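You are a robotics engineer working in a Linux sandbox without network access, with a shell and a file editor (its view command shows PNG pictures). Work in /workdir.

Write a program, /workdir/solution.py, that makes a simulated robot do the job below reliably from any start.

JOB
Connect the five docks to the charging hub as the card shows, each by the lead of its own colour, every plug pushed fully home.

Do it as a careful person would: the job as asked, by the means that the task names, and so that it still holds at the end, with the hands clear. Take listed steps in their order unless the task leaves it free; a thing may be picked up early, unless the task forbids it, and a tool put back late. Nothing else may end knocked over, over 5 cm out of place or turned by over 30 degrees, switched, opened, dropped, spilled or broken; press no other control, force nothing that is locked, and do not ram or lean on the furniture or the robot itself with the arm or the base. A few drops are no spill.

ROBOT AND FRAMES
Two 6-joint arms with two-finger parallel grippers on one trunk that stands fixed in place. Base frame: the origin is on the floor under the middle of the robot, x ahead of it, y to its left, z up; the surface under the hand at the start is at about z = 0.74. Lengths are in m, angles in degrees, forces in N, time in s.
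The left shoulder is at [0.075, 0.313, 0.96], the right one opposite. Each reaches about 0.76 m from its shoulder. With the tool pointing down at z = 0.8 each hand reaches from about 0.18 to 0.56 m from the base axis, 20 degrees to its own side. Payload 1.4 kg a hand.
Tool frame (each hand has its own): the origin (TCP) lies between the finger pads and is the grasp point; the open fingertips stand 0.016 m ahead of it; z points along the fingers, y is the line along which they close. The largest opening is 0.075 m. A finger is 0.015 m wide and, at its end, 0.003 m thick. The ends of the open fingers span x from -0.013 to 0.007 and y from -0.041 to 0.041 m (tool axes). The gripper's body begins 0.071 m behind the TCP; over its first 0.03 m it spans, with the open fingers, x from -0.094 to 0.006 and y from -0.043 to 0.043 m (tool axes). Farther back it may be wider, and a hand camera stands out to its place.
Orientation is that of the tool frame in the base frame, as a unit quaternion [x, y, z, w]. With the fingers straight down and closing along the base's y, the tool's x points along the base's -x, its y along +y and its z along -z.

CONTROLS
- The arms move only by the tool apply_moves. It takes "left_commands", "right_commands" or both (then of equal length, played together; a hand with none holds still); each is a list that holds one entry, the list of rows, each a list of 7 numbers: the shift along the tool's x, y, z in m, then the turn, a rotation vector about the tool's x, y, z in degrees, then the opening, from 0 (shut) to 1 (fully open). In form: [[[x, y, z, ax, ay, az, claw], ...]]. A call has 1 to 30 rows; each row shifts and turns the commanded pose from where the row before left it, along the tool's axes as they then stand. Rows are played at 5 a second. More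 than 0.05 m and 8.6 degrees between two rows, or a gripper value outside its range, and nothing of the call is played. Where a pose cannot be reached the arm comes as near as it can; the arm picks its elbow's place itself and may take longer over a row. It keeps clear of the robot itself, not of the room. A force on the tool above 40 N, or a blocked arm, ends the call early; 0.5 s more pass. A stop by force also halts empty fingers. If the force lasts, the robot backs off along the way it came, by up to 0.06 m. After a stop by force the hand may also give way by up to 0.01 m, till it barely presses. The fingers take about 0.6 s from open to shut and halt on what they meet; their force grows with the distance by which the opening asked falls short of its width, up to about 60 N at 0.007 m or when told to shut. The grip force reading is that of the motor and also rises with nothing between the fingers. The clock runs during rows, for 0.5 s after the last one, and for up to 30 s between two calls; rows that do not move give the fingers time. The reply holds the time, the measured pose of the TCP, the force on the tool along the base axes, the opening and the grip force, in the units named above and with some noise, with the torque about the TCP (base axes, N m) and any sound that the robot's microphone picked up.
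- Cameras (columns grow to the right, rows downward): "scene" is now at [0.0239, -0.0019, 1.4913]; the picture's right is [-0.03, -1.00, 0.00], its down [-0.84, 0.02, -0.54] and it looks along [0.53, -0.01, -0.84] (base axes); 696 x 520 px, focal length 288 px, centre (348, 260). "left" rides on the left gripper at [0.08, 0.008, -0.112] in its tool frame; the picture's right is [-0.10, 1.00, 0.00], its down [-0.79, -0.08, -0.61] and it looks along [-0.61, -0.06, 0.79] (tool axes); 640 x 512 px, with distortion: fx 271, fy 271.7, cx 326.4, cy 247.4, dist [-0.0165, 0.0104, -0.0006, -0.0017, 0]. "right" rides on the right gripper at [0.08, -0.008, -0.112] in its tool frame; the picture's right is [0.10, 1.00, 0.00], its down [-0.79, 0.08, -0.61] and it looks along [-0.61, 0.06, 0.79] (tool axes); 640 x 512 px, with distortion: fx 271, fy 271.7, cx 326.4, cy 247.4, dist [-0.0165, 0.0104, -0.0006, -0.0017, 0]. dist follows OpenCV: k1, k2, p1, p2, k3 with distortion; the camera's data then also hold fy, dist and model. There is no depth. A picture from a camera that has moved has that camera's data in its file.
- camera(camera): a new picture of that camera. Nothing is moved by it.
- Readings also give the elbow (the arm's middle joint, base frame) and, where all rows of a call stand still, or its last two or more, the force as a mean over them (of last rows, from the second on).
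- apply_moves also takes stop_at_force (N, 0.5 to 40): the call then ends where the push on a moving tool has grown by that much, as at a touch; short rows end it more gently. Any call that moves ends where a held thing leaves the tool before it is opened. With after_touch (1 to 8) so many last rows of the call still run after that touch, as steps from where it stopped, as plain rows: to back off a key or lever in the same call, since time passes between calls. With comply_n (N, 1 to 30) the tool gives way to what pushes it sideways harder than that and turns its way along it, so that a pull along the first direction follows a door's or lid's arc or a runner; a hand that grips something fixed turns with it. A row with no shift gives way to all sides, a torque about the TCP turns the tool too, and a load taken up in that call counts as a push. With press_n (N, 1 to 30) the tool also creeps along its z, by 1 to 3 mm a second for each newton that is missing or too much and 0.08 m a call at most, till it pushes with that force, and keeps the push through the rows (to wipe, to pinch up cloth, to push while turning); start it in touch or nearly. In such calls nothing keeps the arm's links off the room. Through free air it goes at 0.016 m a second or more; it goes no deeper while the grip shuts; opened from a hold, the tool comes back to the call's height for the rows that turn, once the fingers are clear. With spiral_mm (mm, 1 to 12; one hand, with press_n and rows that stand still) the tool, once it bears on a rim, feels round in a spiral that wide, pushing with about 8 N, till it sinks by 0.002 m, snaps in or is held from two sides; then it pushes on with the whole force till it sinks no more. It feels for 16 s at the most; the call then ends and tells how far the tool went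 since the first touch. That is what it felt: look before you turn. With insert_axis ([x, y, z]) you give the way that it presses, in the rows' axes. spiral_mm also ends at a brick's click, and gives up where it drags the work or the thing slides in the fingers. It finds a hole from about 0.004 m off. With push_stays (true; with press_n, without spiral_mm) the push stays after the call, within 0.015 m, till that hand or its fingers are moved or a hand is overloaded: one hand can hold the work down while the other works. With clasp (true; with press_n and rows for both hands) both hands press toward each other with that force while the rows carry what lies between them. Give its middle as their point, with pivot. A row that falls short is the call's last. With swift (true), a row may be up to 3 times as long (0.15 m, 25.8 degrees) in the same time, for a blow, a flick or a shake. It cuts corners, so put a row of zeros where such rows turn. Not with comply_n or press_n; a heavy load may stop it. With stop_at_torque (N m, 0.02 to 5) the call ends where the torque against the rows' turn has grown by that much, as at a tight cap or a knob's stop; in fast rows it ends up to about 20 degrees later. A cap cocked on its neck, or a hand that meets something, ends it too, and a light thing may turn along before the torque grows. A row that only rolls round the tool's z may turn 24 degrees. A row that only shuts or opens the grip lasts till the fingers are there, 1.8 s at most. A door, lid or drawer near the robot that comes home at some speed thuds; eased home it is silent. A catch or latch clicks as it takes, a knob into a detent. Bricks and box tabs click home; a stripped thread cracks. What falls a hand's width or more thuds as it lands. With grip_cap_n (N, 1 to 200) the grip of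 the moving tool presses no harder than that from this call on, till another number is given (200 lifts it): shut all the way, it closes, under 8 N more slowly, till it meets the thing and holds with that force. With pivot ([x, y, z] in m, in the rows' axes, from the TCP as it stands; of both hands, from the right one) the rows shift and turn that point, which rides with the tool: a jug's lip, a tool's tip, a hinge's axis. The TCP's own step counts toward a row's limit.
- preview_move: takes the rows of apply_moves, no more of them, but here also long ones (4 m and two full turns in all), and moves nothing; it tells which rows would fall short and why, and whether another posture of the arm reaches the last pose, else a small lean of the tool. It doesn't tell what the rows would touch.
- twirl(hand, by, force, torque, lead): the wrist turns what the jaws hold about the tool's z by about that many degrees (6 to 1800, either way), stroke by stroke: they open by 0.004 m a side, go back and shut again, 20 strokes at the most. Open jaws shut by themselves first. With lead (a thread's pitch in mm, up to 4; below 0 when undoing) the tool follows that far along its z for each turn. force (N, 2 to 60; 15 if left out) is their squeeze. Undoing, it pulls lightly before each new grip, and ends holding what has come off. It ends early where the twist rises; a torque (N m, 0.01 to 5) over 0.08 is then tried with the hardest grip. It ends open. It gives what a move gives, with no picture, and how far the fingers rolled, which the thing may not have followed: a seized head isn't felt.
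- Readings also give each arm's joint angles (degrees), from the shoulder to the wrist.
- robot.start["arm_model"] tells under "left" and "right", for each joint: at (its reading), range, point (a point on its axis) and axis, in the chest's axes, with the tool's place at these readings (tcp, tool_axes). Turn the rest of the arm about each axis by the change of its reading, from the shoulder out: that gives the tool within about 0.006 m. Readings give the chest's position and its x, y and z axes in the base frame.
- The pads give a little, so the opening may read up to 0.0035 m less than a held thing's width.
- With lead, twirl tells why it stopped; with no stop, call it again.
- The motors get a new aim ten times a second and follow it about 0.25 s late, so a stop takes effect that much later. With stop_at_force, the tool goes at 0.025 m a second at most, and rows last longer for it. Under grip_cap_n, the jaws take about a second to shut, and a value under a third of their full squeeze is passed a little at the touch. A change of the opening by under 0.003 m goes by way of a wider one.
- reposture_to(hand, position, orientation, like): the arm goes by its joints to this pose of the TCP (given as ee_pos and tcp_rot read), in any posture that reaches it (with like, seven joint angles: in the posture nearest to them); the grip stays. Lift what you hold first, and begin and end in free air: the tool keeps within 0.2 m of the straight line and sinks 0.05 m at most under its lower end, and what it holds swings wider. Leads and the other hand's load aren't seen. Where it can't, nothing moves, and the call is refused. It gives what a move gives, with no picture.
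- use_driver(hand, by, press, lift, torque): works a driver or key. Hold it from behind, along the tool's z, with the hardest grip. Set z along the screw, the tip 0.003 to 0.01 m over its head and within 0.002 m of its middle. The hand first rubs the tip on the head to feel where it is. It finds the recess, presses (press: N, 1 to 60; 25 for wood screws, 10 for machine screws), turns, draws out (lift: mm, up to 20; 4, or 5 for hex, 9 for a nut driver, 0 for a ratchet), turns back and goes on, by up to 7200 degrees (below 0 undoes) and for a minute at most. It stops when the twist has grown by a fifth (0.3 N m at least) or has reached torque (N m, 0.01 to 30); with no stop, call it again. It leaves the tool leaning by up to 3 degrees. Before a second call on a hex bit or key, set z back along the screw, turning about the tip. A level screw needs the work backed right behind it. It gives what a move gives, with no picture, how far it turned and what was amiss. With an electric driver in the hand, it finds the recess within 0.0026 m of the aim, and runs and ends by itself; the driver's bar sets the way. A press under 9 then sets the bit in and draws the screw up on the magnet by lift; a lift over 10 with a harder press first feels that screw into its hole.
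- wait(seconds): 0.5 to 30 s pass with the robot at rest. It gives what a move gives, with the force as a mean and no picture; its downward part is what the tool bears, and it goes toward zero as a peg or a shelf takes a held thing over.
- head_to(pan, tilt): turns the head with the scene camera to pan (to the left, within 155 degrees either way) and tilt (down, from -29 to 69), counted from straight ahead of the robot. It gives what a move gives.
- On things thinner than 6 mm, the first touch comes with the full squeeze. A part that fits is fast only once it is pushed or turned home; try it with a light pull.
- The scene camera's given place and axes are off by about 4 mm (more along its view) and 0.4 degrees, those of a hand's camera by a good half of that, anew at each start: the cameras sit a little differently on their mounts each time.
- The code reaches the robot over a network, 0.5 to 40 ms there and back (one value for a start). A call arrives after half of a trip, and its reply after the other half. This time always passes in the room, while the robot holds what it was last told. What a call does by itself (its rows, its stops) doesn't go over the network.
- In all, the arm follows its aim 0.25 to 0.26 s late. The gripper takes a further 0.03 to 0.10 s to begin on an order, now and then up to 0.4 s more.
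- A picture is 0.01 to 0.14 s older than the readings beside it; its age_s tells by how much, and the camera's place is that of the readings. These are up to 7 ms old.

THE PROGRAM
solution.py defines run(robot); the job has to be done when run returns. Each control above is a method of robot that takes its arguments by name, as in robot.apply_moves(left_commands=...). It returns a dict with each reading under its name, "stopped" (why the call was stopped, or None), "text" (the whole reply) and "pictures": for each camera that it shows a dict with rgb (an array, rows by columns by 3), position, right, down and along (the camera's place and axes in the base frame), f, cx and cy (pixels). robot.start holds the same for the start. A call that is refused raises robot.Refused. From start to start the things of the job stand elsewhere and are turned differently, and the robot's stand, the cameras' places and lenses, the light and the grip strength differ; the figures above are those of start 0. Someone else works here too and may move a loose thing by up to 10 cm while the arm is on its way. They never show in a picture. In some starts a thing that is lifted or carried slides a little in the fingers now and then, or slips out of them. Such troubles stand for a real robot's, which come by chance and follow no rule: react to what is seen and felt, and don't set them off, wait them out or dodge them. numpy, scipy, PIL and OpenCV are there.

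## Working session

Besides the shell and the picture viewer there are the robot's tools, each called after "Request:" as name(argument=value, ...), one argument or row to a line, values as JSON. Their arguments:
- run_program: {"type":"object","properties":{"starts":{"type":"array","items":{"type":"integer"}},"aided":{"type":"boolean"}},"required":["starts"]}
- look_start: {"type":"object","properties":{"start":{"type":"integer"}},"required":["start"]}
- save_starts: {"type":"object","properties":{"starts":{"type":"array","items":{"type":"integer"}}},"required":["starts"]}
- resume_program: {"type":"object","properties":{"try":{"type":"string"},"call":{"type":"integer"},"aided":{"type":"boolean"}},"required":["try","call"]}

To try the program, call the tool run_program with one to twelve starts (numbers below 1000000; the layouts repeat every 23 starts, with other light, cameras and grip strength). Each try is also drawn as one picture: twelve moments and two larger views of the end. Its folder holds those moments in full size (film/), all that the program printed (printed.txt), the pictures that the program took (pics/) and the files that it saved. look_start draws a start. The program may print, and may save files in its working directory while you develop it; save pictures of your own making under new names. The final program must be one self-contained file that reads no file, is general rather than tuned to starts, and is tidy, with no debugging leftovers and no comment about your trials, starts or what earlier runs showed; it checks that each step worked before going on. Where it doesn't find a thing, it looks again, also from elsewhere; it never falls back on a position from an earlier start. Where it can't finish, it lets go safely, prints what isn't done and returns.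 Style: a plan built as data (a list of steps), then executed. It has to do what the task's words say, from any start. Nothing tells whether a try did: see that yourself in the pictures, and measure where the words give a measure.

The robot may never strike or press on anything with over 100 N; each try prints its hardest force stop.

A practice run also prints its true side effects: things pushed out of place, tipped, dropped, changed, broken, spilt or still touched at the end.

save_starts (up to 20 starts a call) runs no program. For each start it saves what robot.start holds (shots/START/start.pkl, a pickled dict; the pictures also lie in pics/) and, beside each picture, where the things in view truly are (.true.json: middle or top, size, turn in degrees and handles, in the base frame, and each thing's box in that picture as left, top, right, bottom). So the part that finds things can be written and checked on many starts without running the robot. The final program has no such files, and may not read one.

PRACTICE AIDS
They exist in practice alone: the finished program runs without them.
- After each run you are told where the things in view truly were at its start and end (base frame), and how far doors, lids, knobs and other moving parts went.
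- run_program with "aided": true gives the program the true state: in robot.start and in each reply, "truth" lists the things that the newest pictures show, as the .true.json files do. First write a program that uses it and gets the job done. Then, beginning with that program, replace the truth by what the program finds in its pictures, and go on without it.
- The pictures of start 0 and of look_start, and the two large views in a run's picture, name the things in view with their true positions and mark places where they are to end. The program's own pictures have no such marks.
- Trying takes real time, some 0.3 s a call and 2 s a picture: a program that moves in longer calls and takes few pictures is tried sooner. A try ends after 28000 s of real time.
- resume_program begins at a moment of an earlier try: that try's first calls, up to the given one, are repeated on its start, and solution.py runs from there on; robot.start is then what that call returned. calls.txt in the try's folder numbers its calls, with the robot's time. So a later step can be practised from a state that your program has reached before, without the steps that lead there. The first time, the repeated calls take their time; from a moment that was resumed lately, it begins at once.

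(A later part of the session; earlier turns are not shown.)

```bash
cd /workdir && ls && ls dev src && wc -l src/*.py dev/wrap.py && ls -d tries/* 2>/dev/null | tail -20
```

```text
__pycache__
dev
old
pics
runs
shots
solution.py
src
start0
dev:
aims.py
base.py
body.py
brief.sh
build.sh
c1.py
creep.py
dry.py
env.sh
exp1.py
exp2.py
exp3.py
exp4.py
fake.py
fit1.py
fit2.py
fit3.py
fit4.py
fol.py
fric.py
fric2.py
front.npy
kin.py
lib.py
m0.png
m1.png
m2.png
m3.png
mont.py
poses.pkl
pushes.py
rep.py
sets.py
sheet.py
show.py
sub.py
t1.py
t2.py
t3.py
t4.py
t5.py
t6.py
t7.py
t8.py
truth.py
u1.py
u2.py
u3.py
u4.py
u5.py
u6.py
u7.py
v.png
v006.pkl
vis.py
w1.py
w2.py
w3.py
wrap.py

src:
a_geom.py
b_view.py
b_wcard.py
b_xleads.py
c_arm.py
d_plan.py
e_job.py
  229 src/a_geom.py
  285 src/b_view.py
   67 src/b_wcard.py
  260 src/b_xleads.py
  363 src/c_arm.py
  182 src/d_plan.py
  389 src/e_job.py
   55 dev/wrap.py
 1830 total
```

```bash
cd /workdir && cat src/a_geom.py src/c_arm.py
```

```text
from collections import namedtuple
from itertools import permutations

import numpy as np
import cv2
from scipy.sparse.csgraph import dijkstra
from scipy.spatial.transform import Rotation

TABLE_Z = 0.74
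UP = np.array([0.0, 0.0, 1.0])

# Hue, its half-width and the saturation of each colour.
COLOURS = {"blue": (216, 18, 0.66), "red": (0, 12, 0.68), "yellow": (45, 11, 0.74),
           "orange": (23, 9, 0.76), "green": (125, 28, 0.47)}

# The charging station in its own frame: the origin is at the foot of the hub's front face,
# x leads into the sockets, y to the left.
DOCK_Y = {"blue": 0.302, "red": 0.222, "yellow": 0.142, "orange": -0.142, "green": -0.222}
PORT_Y = {1: 0.064, 2: 0.032, 3: 0.0, 4: -0.032, 5: -0.064}
DOCK_SIZE = np.array([0.109, 0.0653, 0.0454])
HUB_SIZE = np.array([0.08, 0.18, 0.056])
DOCK_ROUNDING = 0.0032
SOCKET_Z = 0.0293
DIGIT_Z = 0.0453
DOCK_SOCKET = {"blue": "flat", "red": "flat", "yellow": "round", "orange": "flat", "green": "round"}
TABLE = (np.array([-0.2, -0.55]), np.array([0.5, 0.635]))
WALL_Y = 0.69

# Length, width and height of the plugs' bodies, and how far their metal tongues stand out.
PLUG_SIZE = {"hub": np.array([0.0274, 0.0176, 0.0116]), "dock": np.array([0.0274, 0.0136, 0.0116])}
PLUG_ROUNDING = 0.0015
LEAD_LENGTH = 0.55
TONGUE = {"wide": 0.0095, "flat": 0.0065, "round": 0.0105}

# Strokes (mm) of the printed digits and of the sockets' rims.
DIGITS = {
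    1: [[(-4.3, 3.4), (-0.3, 5.8), (0, 5.8), (0, -5.2)], [(-4.3, -5.4), (3.5, -5.4)]],
    2: [[(-4.1, 3), (-3.1, 5), (-0.4, 5.8), (2.2, 5), (3.1, 2.8), (1.9, 0.7), (-3.1, -3), (-4.3, -5.5), (3.6, -5.5)]],
    3: [[(-4.3, 3.5), (-3, 5.3), (-0.5, 5.8), (2, 5.2), (3, 3.2), (1.7, 1), (-1.1, 0.3), (2, -0.3), (3.4, -2.7),
         (2.2, -5), (-0.5, -5.7), (-3.1, -5), (-4.5, -3.2)]],
    4: [[(2.1, -5.5), (2.1, 5.7), (1.2, 5.7), (-4.4, -3), (4.6, -3)]],
    5: [[(3.1, 5.7), (-3.4, 5.7), (-3.9, 0.2), (-2.2, 1.2), (0.1, 1.5), (2.5, 0.5), (3.5, -2), (2.5, -4.7),
         (-0.2, -5.7), (-2.9, -5), (-4.2, -3.3)]],
}
RIMS = {
    "wide": [[(-7, -3.2), (7, -3.2), (7, 3.2), (-7, 3.2), (-7, -3.2)]],
    "flat": [[(-5.2, -2.3), (5.2, -2.3), (5.2, 2.3), (-5.2, 2.3), (-5.2, -2.3)]],
    "round": [[(3.8 * np.cos(a), 3.8 * np.sin(a)) for a in np.linspace(0, 2 * np.pi, 33)]],
}

JOINTS = [0, 1, 3, 4, 5, 6]


# ---------------------------------------------------------------- geometry

def unit(v):
    return v / (np.linalg.norm(v, axis=-1, keepdims=True) + 1e-12)


def apply(matrix, vectors):
    vectors = np.asarray(vectors, float)
    return vectors @ matrix.T if matrix.ndim == 2 else (matrix @ vectors[..., None])[..., 0]


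def rot(vector):
    """The matrix of a rotation vector, or of many."""
    vector = np.asarray(vector, float)
    return Rotation.from_rotvec(vector.reshape(-1, 3)).as_matrix().reshape(vector.shape + (3,))


def about(axis, angle):
    return rot(np.multiply.outer(angle, np.eye(3)[axis]))


def rotvec(matrix):
    return Rotation.from_matrix(matrix.reshape(-1, 3, 3)).as_rotvec().reshape(matrix.shape[:-1])


def wrap(angle):
    return (angle + np.pi) % (2 * np.pi) - np.pi


def combinations(*choices):
    """One flat array for each argument, together running through all combinations."""
    return [grid.ravel() for grid in np.meshgrid(*choices, indexing="ij")]


def vectors(x, y, z):
    return np.stack(np.broadcast_arrays(x, y, z), -1).astype(float)


class Pose:
    """A place p and axes R (as columns), or many of them."""

    def __init__(self, p=(0, 0, 0), R=None):
        self.p = np.array(p, float)
        self.R = np.eye(3) if R is None else R

    def __mul__(self, other):
        return Pose(self(other.p), self.R @ other.R)

    def __call__(self, points):
        return apply(self.R, points) + self.p

    def __getitem__(self, index):
        return Pose(self.p[index], self.R[index])

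    def inv(self):
        back = np.swapaxes(self.R, -1, -2)
        return Pose(-apply(back, self.p), back)

    def local(self, points):
        return apply(np.swapaxes(self.R, -1, -2), np.asarray(points) - self.p)

    def shifted(self, step):
        return Pose(self.p + step, self.R)

    def moved(self, twist):
        """Shifted by twist[:3] and turned about its own origin by twist[3:], along the outer axes."""
        return Pose(self.p + twist[..., :3], rot(twist[..., 3:]) @ self.R)

    def twist_to(self, other):
        turn = rotvec(other.R @ np.swapaxes(self.R, -1, -2))
        return np.concatenate(np.broadcast_arrays(other.p - self.p, turn), -1)

    @property
    def yaw(self):
        return np.arctan2(self.R[..., 1, 0], self.R[..., 0, 0])


def hand_axes(heading, tilt):
    """Tool axes with the fingers down, leaning by tilt so that they point toward the heading."""
    return about(2, heading) @ about(1, -tilt) @ np.diag([-1.0, 1.0, -1.0])


def behind_box(eye, points, low, high):
    """Which points does the axis-parallel box hide from the eye?"""
    d = points - eye
    d = np.where(np.abs(d) < 1e-9, 1e-9, d)
    t1, t2 = (low - eye) / d, (high - eye) / d
    enter, leave = np.minimum(t1, t2).max(-1), np.maximum(t1, t2).min(-1)
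    return (enter < leave) & (enter < 1) & (leave > 0)


def box_outline(size, rounding, eye, spacing):
    """Points, outward normals and tangents along the outline of a rounded box, in its own frame."""
    half = np.asarray(size) / 2 - rounding
    points, normals, tangents = [], [], []
    for a in range(3):
        b, c = (a + 1) % 3, (a + 2) % 3
        for sb, sc in ((-1, -1), (-1, 1), (1, -1), (1, 1)):
            mid, normal = np.zeros(3), np.zeros(3)
            mid[b], mid[c] = sb * half[b], sc * half[c]
            normal[b], normal[c] = mid[c] - eye[c], eye[b] - mid[b]
            normal = unit(normal) * np.sign(normal[b] * sb + normal[c] * sc)
            if normal[b] * sb < 0 or normal[c] * sc < 0:
                continue
            n = max(2, int(2 * half[a] / spacing))
            along = ((np.arange(n) + 0.5) / n * 2 - 1) * half[a]
            points.append(mid + rounding * normal + along[:, None] * np.eye(3)[a])
            normals.append(np.tile(normal, (n, 1)))
            tangents.append(np.tile(np.eye(3)[a], (n, 1)))
    if not points:
        return np.zeros((3, 0, 3))
    return np.vstack(points), np.vstack(normals), np.vstack(tangents)


def robust_fit(residuals, x, prior, noise, rounds=4):
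    """Minimise outlier-proof pixel residuals plus x' prior x. Returns x and what the data tell of it."""
    info = np.zeros((len(x), len(x)))
    for _ in range(rounds):
        r = residuals(x)
        jac = np.array([(residuals(x + 1e-6 * e) - r) / 1e-6 for e in np.eye(len(x))]).T
        weight = 1 / (1 + (r / noise) ** 2) / (2 * noise) ** 2
        info = jac.T @ (jac * weight[:, None])
        x = x - np.linalg.solve(info + prior, jac.T @ (weight * r) + prior @ x)
    return x, info


class Chain:
    """Kinematics of one arm in the robot's base frame: a yaw, three pitches, a swing and a roll.

    Works on one set of joint angles or on many."""

    SCALE = np.array([1, 1, 1, 0.2, 0.2, 0.2])
    SQUARE = np.radians([0, 0, 90, 0, 90, 0])

    def __init__(self, model, chest):
        self.limits = np.radians(model["range"])[JOINTS]
        self.limits[2, 0] = np.radians(20)
        self.at = np.radians(model["at"])[JOINTS]
        self.points = chest(np.array(model["point"])[JOINTS])
        self.axes = unit(np.array(model["axis"])[JOINTS] @ chest.R.T)
        self.tool = chest * Pose(model["tcp"], Rotation.from_matrix(np.array(model["tool_axes"]).T).as_matrix())
        # In the square posture all axes are those of the base, and the whole arm lies in one plane.
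        tool, jac, self.points = self.forward(self.SQUARE)
        self.points[:, 1] = tool.p[1]
        self.at, self.axes, self.tool = self.SQUARE, np.round(jac[3:].T), Pose(tool.p, np.round(tool.R))
        self.wrist = np.r_[self.points[4, :2], self.points[5, 2]]

    def forward(self, q):
        """The tool's pose, its Jacobian and the places of the joints."""
        turns = rot((q - self.at)[..., None] * self.axes)
        link, points, axes = Pose(), [], []
        for i, (point, axis) in enumerate(zip(self.points, self.axes)):
            turn = turns[..., i, :, :]
            link = link * Pose(point - apply(turn, point), turn)
            points.append(link(point))
            axes.append(apply(link.R, axis))
        tool, points, axes = link * self.tool, np.stack(points, -2), np.stack(axes, -2)
        jac = np.concatenate([np.cross(axes, tool.p[..., None, :] - points), axes], -1)
        return tool, np.swapaxes(jac, -1, -2), points

    def inverse(self, goal):
        """Joint angles for the goal, and how far they stay from their limits (below zero: out of reach)."""
        wrist = goal(self.tool.local(self.wrist)) - self.points[0]
        yaw = np.arctan2(wrist[..., 1], wrist[..., 0])
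        turn = about(2, -yaw) @ goal.R @ self.tool.R.T
        pitch = np.arctan2(-turn[..., 2, 0], turn[..., 0, 0])
        swing, roll = np.arcsin(np.clip(turn[..., 1, 0], -1, 1)), np.arctan2(-turn[..., 1, 2], turn[..., 1, 1])
        # In the arm's plane, as complex numbers.
        foot, upper, fore, hand = np.diff(np.vstack([self.points[:4], self.wrist]), axis=0) @ [1, 0, -1j]
        span = np.hypot(wrist[..., 0], wrist[..., 1]) - 1j * wrist[..., 2] - foot - hand * np.exp(1j * pitch)
        cosine = (abs(span) ** 2 - abs(upper) ** 2 - abs(fore) ** 2) / (2 * abs(upper * fore))
        elbow = np.arccos(np.clip(cosine, -1, 1)) - np.angle(fore / upper)
        shoulder = np.angle(span / (upper + fore * np.exp(1j * elbow)))
        turns = np.stack([yaw, shoulder, elbow, wrap(pitch - shoulder - elbow), swing, roll], -1)
        q = self.at + turns * self.axes.sum(1)
        return np.clip(q, *self.limits.T), np.minimum(q - self.limits[:, 0], self.limits[:, 1] - q).min(-1)


# ---------------------------------------------------------------- arms

# Friction leaves a joint behind its aim by PLAY, and by DRAG for each N m that it carries.
PLAY = np.radians([0.36, 0.39, 0.39, 0.65, 0.74, 0.78])
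DRAG = np.radians([0, 0.1, 0.1, 0.24, 0, 0])
STIFFNESS = np.array([80.0, 80.0, 80.0, 10.0, 10.0, 10.0])
POSE_SCATTER = np.r_[[0.0009] * 3, [0.0045] * 3]
SIDE_LANE = {"left": 0.46, "right": -0.38}
# The plate that the arms stand on, as a box in the base frame.
PLATFORM = (np.array([[-1, -1, -1]]), np.array([[0.152, 1, 0.855]]), 0)

# Spheres (x, y, z, radius) in the tool's frame that cover the gripper's body, its motor and the camera.
HAND_SPHERES = np.array([(x, y, z, 0.012) for x in (-0.084, -0.044, -0.004) for y in (-0.033, 0, 0.033)
                         for z in (-0.078, -0.098)]
                        + [(-0.044, 0, -0.125, 0.04), (-0.044, 0, -0.166, 0.042), (0.04, 0, -0.13, 0.016),
                           (0.085, 0, -0.118, 0.028)])
# Points along the outer edges of a finger when the gripper is shut.
FINGER_POINTS = np.array([(x, y, z) for z, y, front in ((0.016, 0.003, -0.013), (0.004, 0.006, -0.02), (-0.008, 0.009, -0.028),
                                                        (-0.025, 0.014, -0.038), (-0.06, 0.025, -0.06))
                          for x in (0.007, front)])


def obstacles(table):
    """What the arms keep clear of, as boxes (low, high) with a padding."""
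    found = [(low, high, 0) for low, high in station_boxes().values()]
    found += [((0.079, y, 0), (0.079, y, 0.24), 0.027) for y in DOCK_Y.values()]
    found += [((-1, WALL_Y, -1), (1, 1, 0.22), 0), ((-1, WALL_Y + 0.04, -1), (1, 1, 1), 0)]
    card = table.card.pose_at(table.card.place)(Card.OUTLINE)
    found += [(card.min(0), card.max(0) + [0.05, 0, 0], 0.005)]
    found += [(plug.pose.p - [0.022, 0, 0], plug.pose.p, 0.009) for plug in table.seated.values()]
    return [np.array(part, float) for part in zip(*found)]


def distance_to(points, low, high, padding):
    """From each point to the nearest of the boxes."""
    outside = np.maximum(low - points[..., None, :], points[..., None, :] - high)
    return (np.linalg.norm(np.maximum(outside, 0), axis=-1) + np.minimum(outside.max(-1), 0) - padding).min(-1)


class Setback(Exception):
    """A step that did not work."""


class Calibration:
    """Running estimate of how the true hands differ from their readings.

    Unknowns: the shift and turn of the robot's base, and for each arm six joint offsets and four sags."""

    def __init__(self, station):
        self.station = station
        spread = np.radians([0.7, 1.5, 1.5, 1.7, 1.7, 1.7, 0.06, 0.06, 0.3, 0.3])
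        self.cov = np.diag(np.r_[0.007, 0.007, 0.001, 0.006, spread, spread] ** 2)
        self.mean = np.r_[np.zeros(4), np.tile(np.radians([0, 0, 0, 0, 0, 0, 0.1, 0.06, 0.25, 0.2]), 2)]

    @property
    def base(self):
        """The robot's base in the station's frame."""
        return Pose(self.mean[:3], about(2, self.mean[3])) * self.station.inv()

    def update(self, basis, twist, info):
        """Take in a twist from the expected pose to the seen one; info is the inverse of its covariance."""
        noise = np.linalg.inv(info + 1e-3 * np.eye(6)) + np.diag(POSE_SCATTER ** 2)
        gain = self.cov @ basis.T @ np.linalg.inv(basis @ self.cov @ basis.T + noise)
        self.mean = self.mean + gain @ twist
        self.cov = self.cov - gain @ basis @ self.cov
        self.cov = (self.cov + self.cov.T) / 2


class Arm:
    """One arm. Poses are true ones in the station's frame; q are true joint angles."""

    def __init__(self, rig, side):
        start = rig.robot.start
        self.rig, self.side = rig, side
        self.sign = 1 if side == "left" else -1
        self.share = slice(4, 14) if side == "left" else slice(14, 24)
        self.chain = Chain(start["arm_model"][side], Pose(start["chest position"], np.array(start["chest axes"]).T))
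        self.aim = self.read()
        self.opening = 0.075
        self.mount = self.aim.inv() * View(start["pictures"][side]).camera
        self.aim_known = True
        self.lags = np.zeros((2, 6))
        self.last_fix = (Pose(), np.zeros(6))
        self.held = None

    # Readings and what they mean

    def reading(self, name):
        return self.rig.state[f"{self.side}_{name}"]

    def read(self):
        return Pose(self.reading("ee_pos"), Rotation.from_quat(self.reading("tcp_rot")).as_matrix())

    @property
    def gap(self):
        return self.reading("finger_gap")

    @property
    def motors(self):
        return self.chain.inverse(self.read())[0]

    @property
    def q(self):
        motors = self.motors
        return motors + self.bend(motors)

    def weight_torques(self, q):
        tool, jac, joints = self.chain.forward(q)
        j = np.moveaxis(joints, -2, 0)
        loads = [(2, (j[1] + j[2]) / 2, 9), (3, (j[2] + j[3]) / 2, 9), (4, j[4], 4), (5, j[5], 3.5),
                 (6, tool([-0.04, 0, -0.09]), 7)]
        axes = np.swapaxes(jac[..., 3:, :], -1, -2)
        return sum((np.cross(place[..., None, :] - joints, -weight * UP) * axes).sum(-1) * (np.arange(6) < count)
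                   for count, place, weight in loads)

    def bend(self, q):
        """By how much the true joint angles exceed the motors' ones."""
        own = self.rig.calibration.mean[self.share]
        return own[:6] + self.weight_torques(q) * np.r_[0, own[6:], 0]

    def remainder(self, tool):
        """What the last picture showed beyond the calibration; it holds near where it was taken."""
        pose, twist = self.last_fix
        apart = pose.twist_to(tool) * Chain.SCALE
        return twist * np.exp(-(apart ** 2).sum(-1, keepdims=True) / 0.08 ** 2)

    def pose(self, q=None):
        tool = self.rig.calibration.base * self.chain.forward(self.q if q is None else q)[0]
        return tool.moved(self.remainder(tool))

    def solve(self, goal):
        """Joint angles that put the tool at the goal, and how far they stay from their limits."""
        return self.chain.inverse(self.rig.calibration.base.inv() * goal.moved(-self.remainder(goal)))

    def within_reach(self, pose):
        """The pose, with the fingers leaning away from the shoulder as far as it takes to reach it."""
        away = pose.p - self.rig.calibration.base(self.chain.points[0])
        turn = rotvec(hand_axes(np.arctan2(away[1], away[0]), np.radians(55)) @ pose.R.T)
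        options = pose.moved(np.linspace(0, 1, 21)[:, None] * np.r_[0, 0, 0, turn])
        return options[np.minimum(self.solve(options)[1], 0.1).argmax()]

    def clearance(self, q, gap):
        """How far the fingers, and how far the rest of the arm, keep from the station and the room."""
        base, room = self.rig.calibration.base, obstacles(self.rig.table)
        tool, _, joints = self.chain.forward(np.atleast_2d(q))
        tool, j = base * tool, base(np.moveaxis(joints, -2, 0))
        links = np.array([j[2] + share * (j[3] - j[2]) for share in (0.2, 0.4, 0.6, 0.8, 1)] + [j[4]])
        centres = np.vstack([tool(HAND_SPHERES[:, None, :3]), links])
        radii = np.r_[HAND_SPHERES[:, 3], np.full(len(links), 0.045)][:, None]
        body = (np.min([distance_to(centres, *room), distance_to(base.local(centres), *PLATFORM), centres[..., 2]], 0)
                - radii).min(0)
        finger = FINGER_POINTS[:, None] + vectors(0, np.atleast_1d(gap) / 2, 0)
        points = [tool(finger), tool(finger * [1, -1, 1])]
        if self.held:
            points.append(tool(self.held.pose([(0.024, 0, 0), (-0.025, 0, 0)])[:, None]))
        return distance_to(np.vstack(points), *room).min(0), body

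    def ease(self, goals, gap, room=0.002):
        """How easily the hand takes each of these poses, from 0 (not at all) to 1."""
        q, margin = self.solve(goals)
        ease, gap = np.clip(margin / 0.25 - 0.15, 0, 1), np.broadcast_to(gap, margin.shape)
        reached = np.nonzero(ease)[0]
        for part in np.split(reached, np.arange(100, len(reached), 100)):
            if len(part):
                fingers, body = self.clearance(q[part], gap[part])
                ease[part] = np.clip(np.minimum((fingers - room) / 0.008, (body - 0.008) / 0.02), 0, ease[part])
        return ease

    # Moving

    def send(self, motors, opening=None):
        """Command these motor angles one after the other. False if the robot cut the move short."""
        self.opening = self.opening if opening is None else float(np.clip(opening, 0, 0.075))
        aims, last = [], self.aim
        for q in motors:
            aim = self.chain.forward(q)[0]
            twist = last.twist_to(aim)
            count = int(np.ceil(max(np.linalg.norm(twist[:3]) / 0.048, np.linalg.norm(twist[3:]) / 0.148, 1e-6)))
            aims += [last.moved(twist * (i + 1) / count) for i in range(count)]
            last = aim
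        for first in range(0, len(aims), 30):
            rows = []
            for aim in aims[first:first + 30]:
                step = self.aim.inv() * aim
                rows.append([float(v) for v in (*step.p, *np.degrees(rotvec(step.R)), self.opening / 0.075)])
                self.aim = aim
            reply = self.rig.call("apply_moves", **{f"{self.side}_commands": [rows]})
            if reply["stopped"] or "out of reach" in reply["text"]:
                self.aim, self.aim_known = self.read(), False
                return False
        return True

    def regain_aim(self):
        """After a stop the commanded pose is only roughly known; a move to a given pose makes it exact again."""
        if not self.aim_known:
            base = self.rig.calibration.base
            goal = base.inv() * self.within_reach(base * self.read().shifted(0.03 * UP))
            try:
                self.rig.call("reposture_to", hand=self.side, position=goal.p.tolist(),
                              orientation=Rotation.from_matrix(goal.R).as_quat().tolist(), like=self.reading("joint angles"))
                self.aim, self.aim_known = goal, True
            except self.rig.robot.Refused:
                pass

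    def follow(self, path, opening=None, torques=0.0, free=True):
        """Move along joint angles, leading each joint by its friction and by the torques it is to exert.

        Where the move is free of contact, what each joint falls short is learnt for the next moves."""
        start, lead = self.q, np.zeros_like(path) + torques / STIFFNESS
        self.lags *= np.exp(-np.abs(path - start).max() / 2)
        ways = [np.zeros(6)]
        for step in np.diff(np.vstack([start, path + lead]), axis=0):
            ways.append(np.clip(ways[-1] + step / 0.003, -1, 1))
        ways = np.array(ways[1:])
        shares = (1 + np.multiply.outer([-1, 1], ways)) / 2
        lead += ways * (PLAY + DRAG * np.abs(self.weight_torques(path))) + (shares * self.lags[:, None]).sum(0)
        motors = path - self.bend(path)
        aims = np.clip(motors + lead, *(self.chain.limits + [0.005, -0.005]).T)
        arrived = self.send([*aims, aims[-1]], opening)
        if free and not arrived:
            raise Setback(f"the {self.side} arm stopped short: {self.rig.state['stopped'] or 'out of reach'}")
        if free:
            self.lags = np.clip(self.lags + 0.7 * shares[:, -1] * (motors[-1] - self.motors), -0.025, 0.025)

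    def lines(self, q, goals, step):
        """Joint angles along straight lines from q through the goals, slowing down at the end."""
        path = [q]
        for goal in goals:
            q, end = path[-1], self.solve(goal)[0]
            start = self.pose(q).p
            count = int(np.ceil(max(np.linalg.norm(goal.p - start) / step, np.abs(end - q).max() / 0.13, 1e-6)))
            shares = np.r_[np.arange(1, count), [count - 0.3] * (goal is goals[-1]), count][:, None] / count
            path += list(self.solve(Pose(start + shares * (goal.p - start), self.pose(q + shares * (end - q)).R))[0])
        return np.array(path[1:])

    def go(self, *goals, opening=None, step=0.012, free=True):
        """Move in straight lines through the goals."""
        self.follow(self.lines(self.q, goals, step), opening, free=free)

    def routes(self, q, goal, lift):
        """Ways from q to the goal, as lists of poses: straight, or by the lanes before and beside the station."""
        start = self.pose(q)
        height = max(start.p[2], goal.p[2], lift * (np.linalg.norm((goal.p - start.p)[:2]) > 0.04))
        lane, front = SIDE_LANE[self.side], -0.11

        def entry(end):
            x, y, _ = end.p
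            return Pose([x, lane, height] if x > 0.02 else [min(x, front), y, height], end.R)

        rise, fall = (Pose([*end.p[:2], height], end.R) for end in (start, goal))
        corner = Pose([front, lane, height], self.pose((q + self.solve(goal)[0]) / 2).R)
        if min(start.p[2], goal.p[2]) >= lift:
            yield [goal]
        for chosen in zip(*combinations(*[(False, True)] * 3)):
            vias = [rise] + [via for via, wanted in zip((entry(start), corner, entry(goal)), chosen) if wanted] + [fall]
            yield [self.within_reach(via) for via in vias
                   if min(np.linalg.norm(via.p - end.p) for end in (start, goal)) > 0.008] + [goal]

    def route(self, q, goal, gap, step, lift):
        """The shortest way to the goal that keeps clear, as joint angles."""
        best, least = None, np.inf
        for poses in self.routes(q, goal, lift):
            path = np.vstack([q, self.lines(q, poses, step)])
            places = self.pose(path).p
            fingers, body = self.clearance(path, gap)
            room = np.minimum(np.minimum(fingers, places[:, 2] - 0.016) + 0.008, body)
            wanted = np.minimum(*[room[i] + 0.15 * np.linalg.norm(places - places[i], axis=1) for i in (0, -1)])
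            cramped = (np.minimum(wanted, 0.03) - room).max()
            if room.min() > min(room[0], room[-1], 0.008) - 0.004 and len(path) + 1500 * cramped < least:
                best, least = path[1:], len(path) + 1500 * cramped
                if cramped < 0.002:
                    break
        if best is None:
            raise Setback(f"the {self.side} arm finds no clear way to {goal.p.round(2)}")
        return best

    def travel(self, *goals, opening=None, step=0.04, lift=0.1):
        """Move through the goals by ways that keep clear; long ways run at the height lift or above."""
        path = [self.q]
        for goal in goals:
            path += list(self.route(path[-1], self.within_reach(goal), max(self.opening, opening or 0, self.gap), step, lift))
        self.follow(np.array(path[1:]), opening)

    def close(self, opening=0.0):
        """Shut the fingers without easing the arm."""
        self.send([self.chain.inverse(self.aim)[0]] * 3, opening)

    def open(self, opening):
        """Ease the arm and open the fingers."""
        self.held = None
        self.send([self.motors + self.lags.mean(0)] * 3, opening)

    def park(self):
        """Take the hand up and to its own side, with the fingers open."""
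        goal = Pose([0.24, self.sign * 0.42, 1.0], hand_axes(0, 0))
        if self.rig.table:
            self.travel(self.rig.calibration.base * goal, opening=0.075)
        else:
            start, end = self.motors, self.chain.inverse(goal)[0]
            self.send([*np.linspace(start, end, int(np.abs(end - start).max() / 0.12) + 2)[1:], end], 0.075)

    # Looking

    def look(self):
        """A picture whose camera pose is refined on the station where that is in view."""
        view = View(self.rig.call("camera", camera=self.side)["pictures"][self.side])
        view.blocked = gripper_mask(view, self.mount, self.gap, 4)
        view.fixed = self.refine(view)
        view.tool = self.pose()
        view.camera = view.tool * self.mount
        return view

    def refine(self, view):
        calibration, q = self.rig.calibration, self.q
        tool, jac, _ = self.chain.forward(q)
        tool, jac = calibration.base * tool, np.kron(np.eye(2), calibration.base.R) @ jac
        basis = np.zeros((6, len(calibration.mean)))
        basis[:3, :3], basis[:, 3] = np.eye(3), np.r_[np.cross(UP, tool.p), UP]
        basis[:, self.share] = np.c_[jac, (jac * self.weight_torques(q))[:, 1:5]]
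        cov = basis @ calibration.cov @ basis.T + np.diag((1.5 * POSE_SCATTER) ** 2)
        prior = np.linalg.inv(cov)

        def camera_of(x):
            return tool.moved(x) * self.mount

        x, reaches = np.zeros(6), (8, 5, 3, 2)
        if np.sqrt(np.diag(cov)[:3].max()) > 0.005:
            turns = [np.radians([0, 0, 0, a, b, c]) for a in range(-6, 7, 2) for b in (-4, 0, 4) for c in (-4, 0, 4)]
            shifts = np.stack(combinations(np.arange(-36, 37, 2), np.arange(-40, 41, 2)), -1)
            scores = dock_overlap(view, [camera_of(turn) for turn in turns], shifts)
            turn, shift = np.unravel_index(scores.argmax(), scores.shape)
            camera = camera_of(turns[turn])
            x = turns[turn].copy()
            x[:3] = camera.R[:, :2] @ shifts[shift] * camera.p[0] / camera.R[0, 2] / view.lens[0, 0]
            reaches = (12, 8, 5, 3, 2)
        x, info, agree = fit_station(view, camera_of, x, prior, reaches)
        LOG("fix", self.side, agree, (x[:3] * 1000).round(1), np.degrees(x[3:]).round(2), "chi %.1f" % (x @ prior @ x))
        if agree < 40 or x @ prior @ x > 40:
            return False
        calibration.update(basis, x + np.linalg.solve(info + 1e-3 * np.eye(6), prior @ x), info)
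        now = calibration.base * self.chain.forward(self.q)[0]
        self.last_fix = (now, now.twist_to(tool.moved(x)))
        return True


class Rig:
    """The robot with its latest readings, and how many plugs it has heard snap in and pop out."""

    def __init__(self, robot):
        self.robot, self.state, self.snaps, self.pops = robot, robot.start, 0, 0
        self.calibration = self.table = self.active = None
        self.arms = {side: Arm(self, side) for side in ("left", "right")}

    def call(self, name, **arguments):
        reply = getattr(self.robot, name)(**arguments)
        if "left_ee_pos" in reply:
            self.state = reply
        heard = " ".join(line for line in reply["text"].splitlines() if line.startswith("heard"))
        self.snaps += heard.count("snap")
        self.pops += heard.count("pop")
        return reply
```

```bash
cd /workdir && cat src/d_plan.py; cat dev/wrap.py
```

```text
# ---------------------------------------------------------------- choosing a grip

# The purpose is to "insert" the plug, to "shift" it or to "drag" it by its cable; the last two let go at the pose end.
Hold = namedtuple("Hold", "cost arm pose opening purpose end")
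NO_HOLD = Hold(np.inf, None, None, None, None, None)
FRONT_CORNER, REAR_CORNER = np.array([-0.013, 0, 0.016]), np.array([0.007, 0, 0.016])
HOVER = 0.035 * UP
TILTS = np.radians([20, 25, 30, 35, 40])


def grip_pose(point, heading, tilt, ahead, height):
    """The hand with its fingertips reaching that far ahead of the point, and down to that height."""
    axes = hand_axes(heading, tilt)
    place = point + about(2, heading)[..., 0] * np.asarray(ahead)[..., None] - apply(axes, FRONT_CORNER)
    place[..., 2] = height - apply(axes, REAR_CORNER)[..., 2]
    return Pose(place, axes)


def price(ease):
    return np.where(ease > 0, 2 * (1 - ease) ** 2, np.inf)


def tilt_cost(tilt):
    return 3 * np.abs(tilt - np.radians(25))


def socket_cost(arm, socket):
    """For each tilt, the cost of this arm's pushing a plug home."""
    return price(arm.ease(grip_pose(socket.p, 0 * TILTS, TILTS, 0 * TILTS, SOCKET_Z - 0.005), 0.018, room=-1))


class Planner:
    """Finds the best grip for bringing one plug nearer to its socket."""

    def __init__(self, rig, colour, kind, socket):
        self.rig, self.table = rig, rig.table
        self.colour, self.kind, self.socket = colour, kind, socket
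        self.failed, self.inertia = [], 0

    def choose(self, inertia=0.3):
        """The best hold; inertia is the cost of leaving the place where the hand is."""
        plug = self.table.plug(self.colour, self.kind)
        best, self.inertia = NO_HOLD, inertia
        for least, search in ((0, self.to_insert), (2.5, self.to_shift), (3.5, self.to_drag)):
            if best.cost > least and (plug or search == self.to_drag):
                for arm in self.rig.arms.values():
                    hold = search(arm, plug)
                    if hold.cost + least < best.cost:
                        best = hold._replace(cost=hold.cost + least)
        return best

    def anchor(self):
        """The lead's other plug, if that is seated."""
        return next((plug for (colour, _), plug in self.table.seated.items() if colour == self.colour), None)

    def grip_cost(self, arm, poses, widths, openings, clutter):
        """The cost of going down on these poses: reach, room, things under the fingers, earlier failures."""
        cost = price(np.minimum(arm.ease(poses, openings), arm.ease(poses.shifted(HOVER), openings)))
        along, share, side = combinations(np.linspace(-0.009, 0.009, 4), np.linspace(0, 1, 4), (-1, 1))
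        across = side[:, None] * (widths / 2 + 0.004 + share[:, None] * (openings - widths) / 2)
        under = poses(vectors(along[:, None], across, 0.016))
        cost = cost + 4 * sample(clutter, self.table.cell(under)).mean(0)
        for pose in self.failed:
            cost = cost + 1.5 * np.exp(-((pose.twist_to(poses) / np.repeat([0.02, 0.25], 3)) ** 2).sum(-1))
        apart = np.linalg.norm(arm.pose().twist_to(poses.shifted(HOVER)) * Chain.SCALE, axis=-1)
        return cost + self.inertia * np.minimum(apart / 0.04, 1) + 0.2 * (arm is not self.rig.active)

    def plug_grips(self, arm, plug, turns, tilts):
        """Grips on the plug, the hand turned from it by turns; with their openings, tilts and costs."""
        turn, tilt = combinations(turns, tilts)
        skew = np.abs(np.sin(turn))
        poses = grip_pose(plug.pose.p, plug.pose.yaw + turn, tilt, np.full(len(turn), 0.007), 0.001)
        widths = plug.width + 0.7 * plug.size[0] * skew
        openings = widths + 0.013
        cost = self.grip_cost(arm, poses, widths, openings, self.table.clutter(but=plug))
        return poses, openings, tilt, cost + 4 * skew + tilt_cost(tilt) / 3

    def to_insert(self, arm, plug):
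        at_socket = socket_cost(arm, self.socket)
        if plug.on_side or np.isinf(at_socket).all():
            return NO_HOLD
        poses, openings, tilt, cost = self.plug_grips(arm, plug, np.radians(np.arange(-30, 31, 10)), TILTS)
        cost += at_socket[np.searchsorted(TILTS, tilt)] + 2 / 3 * tilt_cost(tilt)
        best = cost.argmin()
        return Hold(cost[best], arm, poses[best], openings[best], "insert", None)

    def to_shift(self, arm, plug):
        turns = np.radians(np.r_[-30:31:15, 150:211:15])
        poses, openings, _, costs = self.plug_grips(arm, plug, turns, np.radians([0, 10, 20, 30, 40]))
        if np.isinf(costs).all():
            return NO_HOLD
        spots, spot_cost = self.resting_places(plug)
        best = NO_HOLD
        for i in np.argsort(costs)[:min(5, np.isfinite(costs).sum())]:
            heading = np.arctan2(-poses[i].R[0, 1], poses[i].R[1, 1])
            heading += np.pi * (np.cos(heading - plug.pose.yaw) < 0)
            held = Pose(plug.pose.p, about(2, heading)).inv() * poses[i]
            leans = [(roll, rise) for roll in (-1, 1) for rise in (0.008, 0.02)] if plug.on_side else [(0, 0.001)]
            for roll, rise in leans:
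                ends = (spots * Pose(R=about(0, roll)) * held).shifted(rise * UP)
                cost = (costs[i] + spot_cost + 20 * rise
                        + price(np.minimum(arm.ease(ends, openings[i]), arm.ease(ends.shifted(HOVER), openings[i]))))
                if len(cost) and cost.min() < best.cost:
                    best = Hold(cost.min(), arm, poses[i], openings[i], "shift", ends[cost.argmin()])
        return best

    def resting_places(self, plug):
        """The best free places from which an arm could take the plug straight to its socket, with their costs."""
        x, y, heading = combinations((-0.13, -0.1, -0.07), np.arange(-0.45, 0.55, 0.025), np.radians(np.arange(-90, 91, 22.5)))
        places = vectors(x, y, plug.pose.p[2])
        cost = np.full(len(x), np.inf)
        for arm in self.rig.arms.values():
            at_socket = socket_cost(arm, self.socket)
            if np.isfinite(at_socket).any():
                tilt = np.full(len(x), TILTS[(at_socket + tilt_cost(TILTS)).argmin()])
                ease = np.min([arm.ease(grip_pose(places, heading + doubt, tilt, 0 * x + 0.007, 0.001), 0.032)
                               for doubt in (-0.25, 0.25)], 0)
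                cost = np.minimum(cost, price(ease) + at_socket.min())
        crowd = cv2.GaussianBlur(self.table.clutter(but=plug), (0, 0), 6)
        way = places - plug.pose.p
        length = np.linalg.norm(way, axis=1)
        trailing = (unit(way) * about(2, heading)[..., 0]).sum(1) * np.minimum(length / 0.15, 1)
        cost += 5 * sample(crowd, self.table.cell(places)) + length + 0.2 * np.abs(wrap(heading - plug.pose.yaw)) - 0.3 * trailing
        if self.anchor():
            cost[np.linalg.norm(places - self.anchor().pose.p, axis=1) > 0.4] = np.inf
        best = np.argsort(cost)[:min(120, np.isfinite(cost).sum())]
        return Pose(places, about(2, heading))[best], cost[best] + 0.2

    def cable_lengths(self, points, plug):
        """Roughly how much cable there is between each point and the wanted plug."""
        other = self.anchor() or next(iter(self.table.plugs[self.colour]), None)
        if not (plug or other):
            return np.zeros(len(points))
        nodes = np.vstack([(plug or other).pose(SLEEVE[1]), points])
        gaps = np.linalg.norm(nodes[:, None] - nodes, axis=-1)
        lengths = dijkstra(gaps * np.clip(gaps / 0.008, 1, 6) + 1e-6, indices=0)[1:]
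        return lengths if plug else lengths.max() - lengths

    def to_drag(self, arm, plug):
        points, headings = self.table.cable_points(self.colour)
        if len(points) < 3:
            return NO_HOLD
        lengths = self.cable_lengths(points, plug)
        free = np.ones(len(points), bool)
        for other in self.table.plugs[self.colour]:
            free &= np.linalg.norm(points - other.pose.p, axis=1) > 0.035
        if self.anchor():
            free &= np.linalg.norm(points - self.anchor().pose.p, axis=1) > 0.12
        if not free.any():
            return NO_HOLD
        i, turn, tilt = combinations(np.nonzero(free)[0], np.radians([-25, 0, 25, 155, 180, 205]), np.radians([15, 30, 42]))
        keep = np.abs(wrap(headings[i] + turn)) < 1.8
        i, turn, tilt = i[keep], turn[keep], tilt[keep]
        poses = grip_pose(points[i], headings[i] + turn, tilt, 0.02 * np.cos(tilt) - 0.004, 0.001)
        widths = np.full(len(i), 0.006)
        cost = self.grip_cost(arm, poses, widths, widths + 0.012, self.table.clutter())
        cost += 4 * lengths[i] + np.abs(np.sin(turn)) + 0.5 * np.abs(tilt - 0.4)
        for best in np.argsort(cost)[:min(20, np.isfinite(cost).sum())]:
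            target = self.drag_target(points[i[best]], plug.pose.p if plug else points[lengths.argmin()], lengths[i[best]])
            share, lean = combinations((1, 0.7, 0.4), (tilt[best], 0.4, 0.1))
            ends = grip_pose(target, share * wrap(headings[i[best]] + turn[best]), lean, 0.02 * np.cos(lean) - 0.004, 0.005)
            ease = np.minimum(arm.ease(ends, 0.018), arm.ease(ends.shifted(HOVER), 0.018))
            if ease.max() > 0:
                return Hold(cost[best], arm, poses[best], 0.018, "drag", ends[np.minimum(ease, 0.5).argmax()])
        return NO_HOLD

    def drag_target(self, point, end, length):
        """Where to pull a pinched point so that the cable's end comes to lie well before the station."""
        beside = end[0] > -0.02 or not -0.26 < end[1] < 0.34
        goal = np.array([-0.07, 0.43 if end[1] > 0 else -0.36, 0]) if beside else np.array([-0.11, end[1], 0])
        pull = (goal - end) * [1, 1, 0]
        pull += unit(pull) * 0.25 * length + unit((point - end) * [1, 1, 0]) * max(0.0, 0.07 - np.linalg.norm(pull))
        target = np.clip(point + pull, [-0.14, -0.49, 0], [0.3, 0.57, 0])
        if beside:
            target[1] = np.sign(end[1]) * max(np.sign(end[1]) * target[1], abs(goal[1]))
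        if self.anchor():
            tether = (target - self.anchor().pose.p) * [1, 1, 0]
            slack = max(LEAD_LENGTH - length - 0.06, np.linalg.norm(point - self.anchor().pose.p))
            target -= unit(tether) * max(np.linalg.norm(tether) - slack, 0)
        return target

import pickle as _pickle, time as _time, traceback as _tb
_LOGF = open("log.txt", "w")
_CALLS = []
_CAP = 800
_CLOCK = [0]
np.set_printoptions(linewidth=220, suppress=True, precision=4)

def LOG(*a):
    print("[%d %.0f]" % (len(_CALLS), _CLOCK[0]), *a, file=_LOGF, flush=True)

class _Rec:
    def __init__(s, robot):
        s._r = robot; s.start = robot.start; s.Refused = robot.Refused
        s._f = open("calls.pkl", "wb"); _pickle.dump(robot.start, s._f)
    def __getattr__(s, name):
        def f(**kw):
            r = getattr(s._r, name)(**kw)
            c = dict(r); c["pictures"] = {k: {a: b for a, b in p.items() if a != "rgb"} for k, p in r.get("pictures", {}).items()}
            _CLOCK[0] = r.get("clock", _CLOCK[0]); _CALLS.append(name); _pickle.dump((name, kw, c), s._f); s._f.flush()
            extra = [l for l in r["text"].split("\n") if not l.startswith(("left_", "right_", "chest", "head pan", "clock", "taken", "left joints", "right joints", "stops so far", "heard", "stopped in"))]
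            if r.get("stopped") or extra: LOG("   !!", name, (r.get("stopped") or "")[:70], [e[:110] for e in extra])
            for l in r["text"].split("\n"):
                if l.startswith("heard"): LOG("   ", l)
            if r.get("clock", 0) > _CAP: raise KeyboardInterrupt
            if "truth" in r and r["truth"]: s.truth = {t["name"]: t for t in r["truth"]}
            return r
        return f

_run = run
def run(robot):
    t = _time.time(); c = _time.process_time()
    try:
        _run(_Rec(robot))
    except KeyboardInterrupt:
        print("CAPPED")
    except Exception:
        LOG(_tb.format_exc()); print("CRASH", _tb.format_exc()[-400:])
    LOG("real %.0f cpu %.0f" % (_time.time() - t, _time.process_time() - c))

_VIEWS = open("views.pkl", "wb")
_look = Arm.look
def _look2(self):
    v = _look(self)
    _pickle.dump(dict(call=len(_CALLS), n=sum(c == "camera" for c in _CALLS), side=self.side, camera=(v.camera.p, v.camera.R), tool=(v.tool.p, v.tool.R), mount=(self.mount.p, self.mount.R), gap=self.gap, fixed=v.fixed), _VIEWS); _VIEWS.flush()
    return v
Arm.look = _look2

def _show(self, only=None):
    return " ".join("%s%s%s%.0f(%.0f,%.0f,z%.0f,a%.0f)" % (c[0], p.kind[0], "S" * bool(p.on_side), p.fit * 100, *(p.pose.p * 1000), np.degrees(p.pose.yaw)) for c, ps in self.plugs.items() for p in ps if only in (None, c))
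Table.show = _show
_print = print
def print(*a, **k):
    if not k: LOG("PRINT", *a)
    if k or not str(a[0]).startswith("connect"): _print(*a, **k)
```

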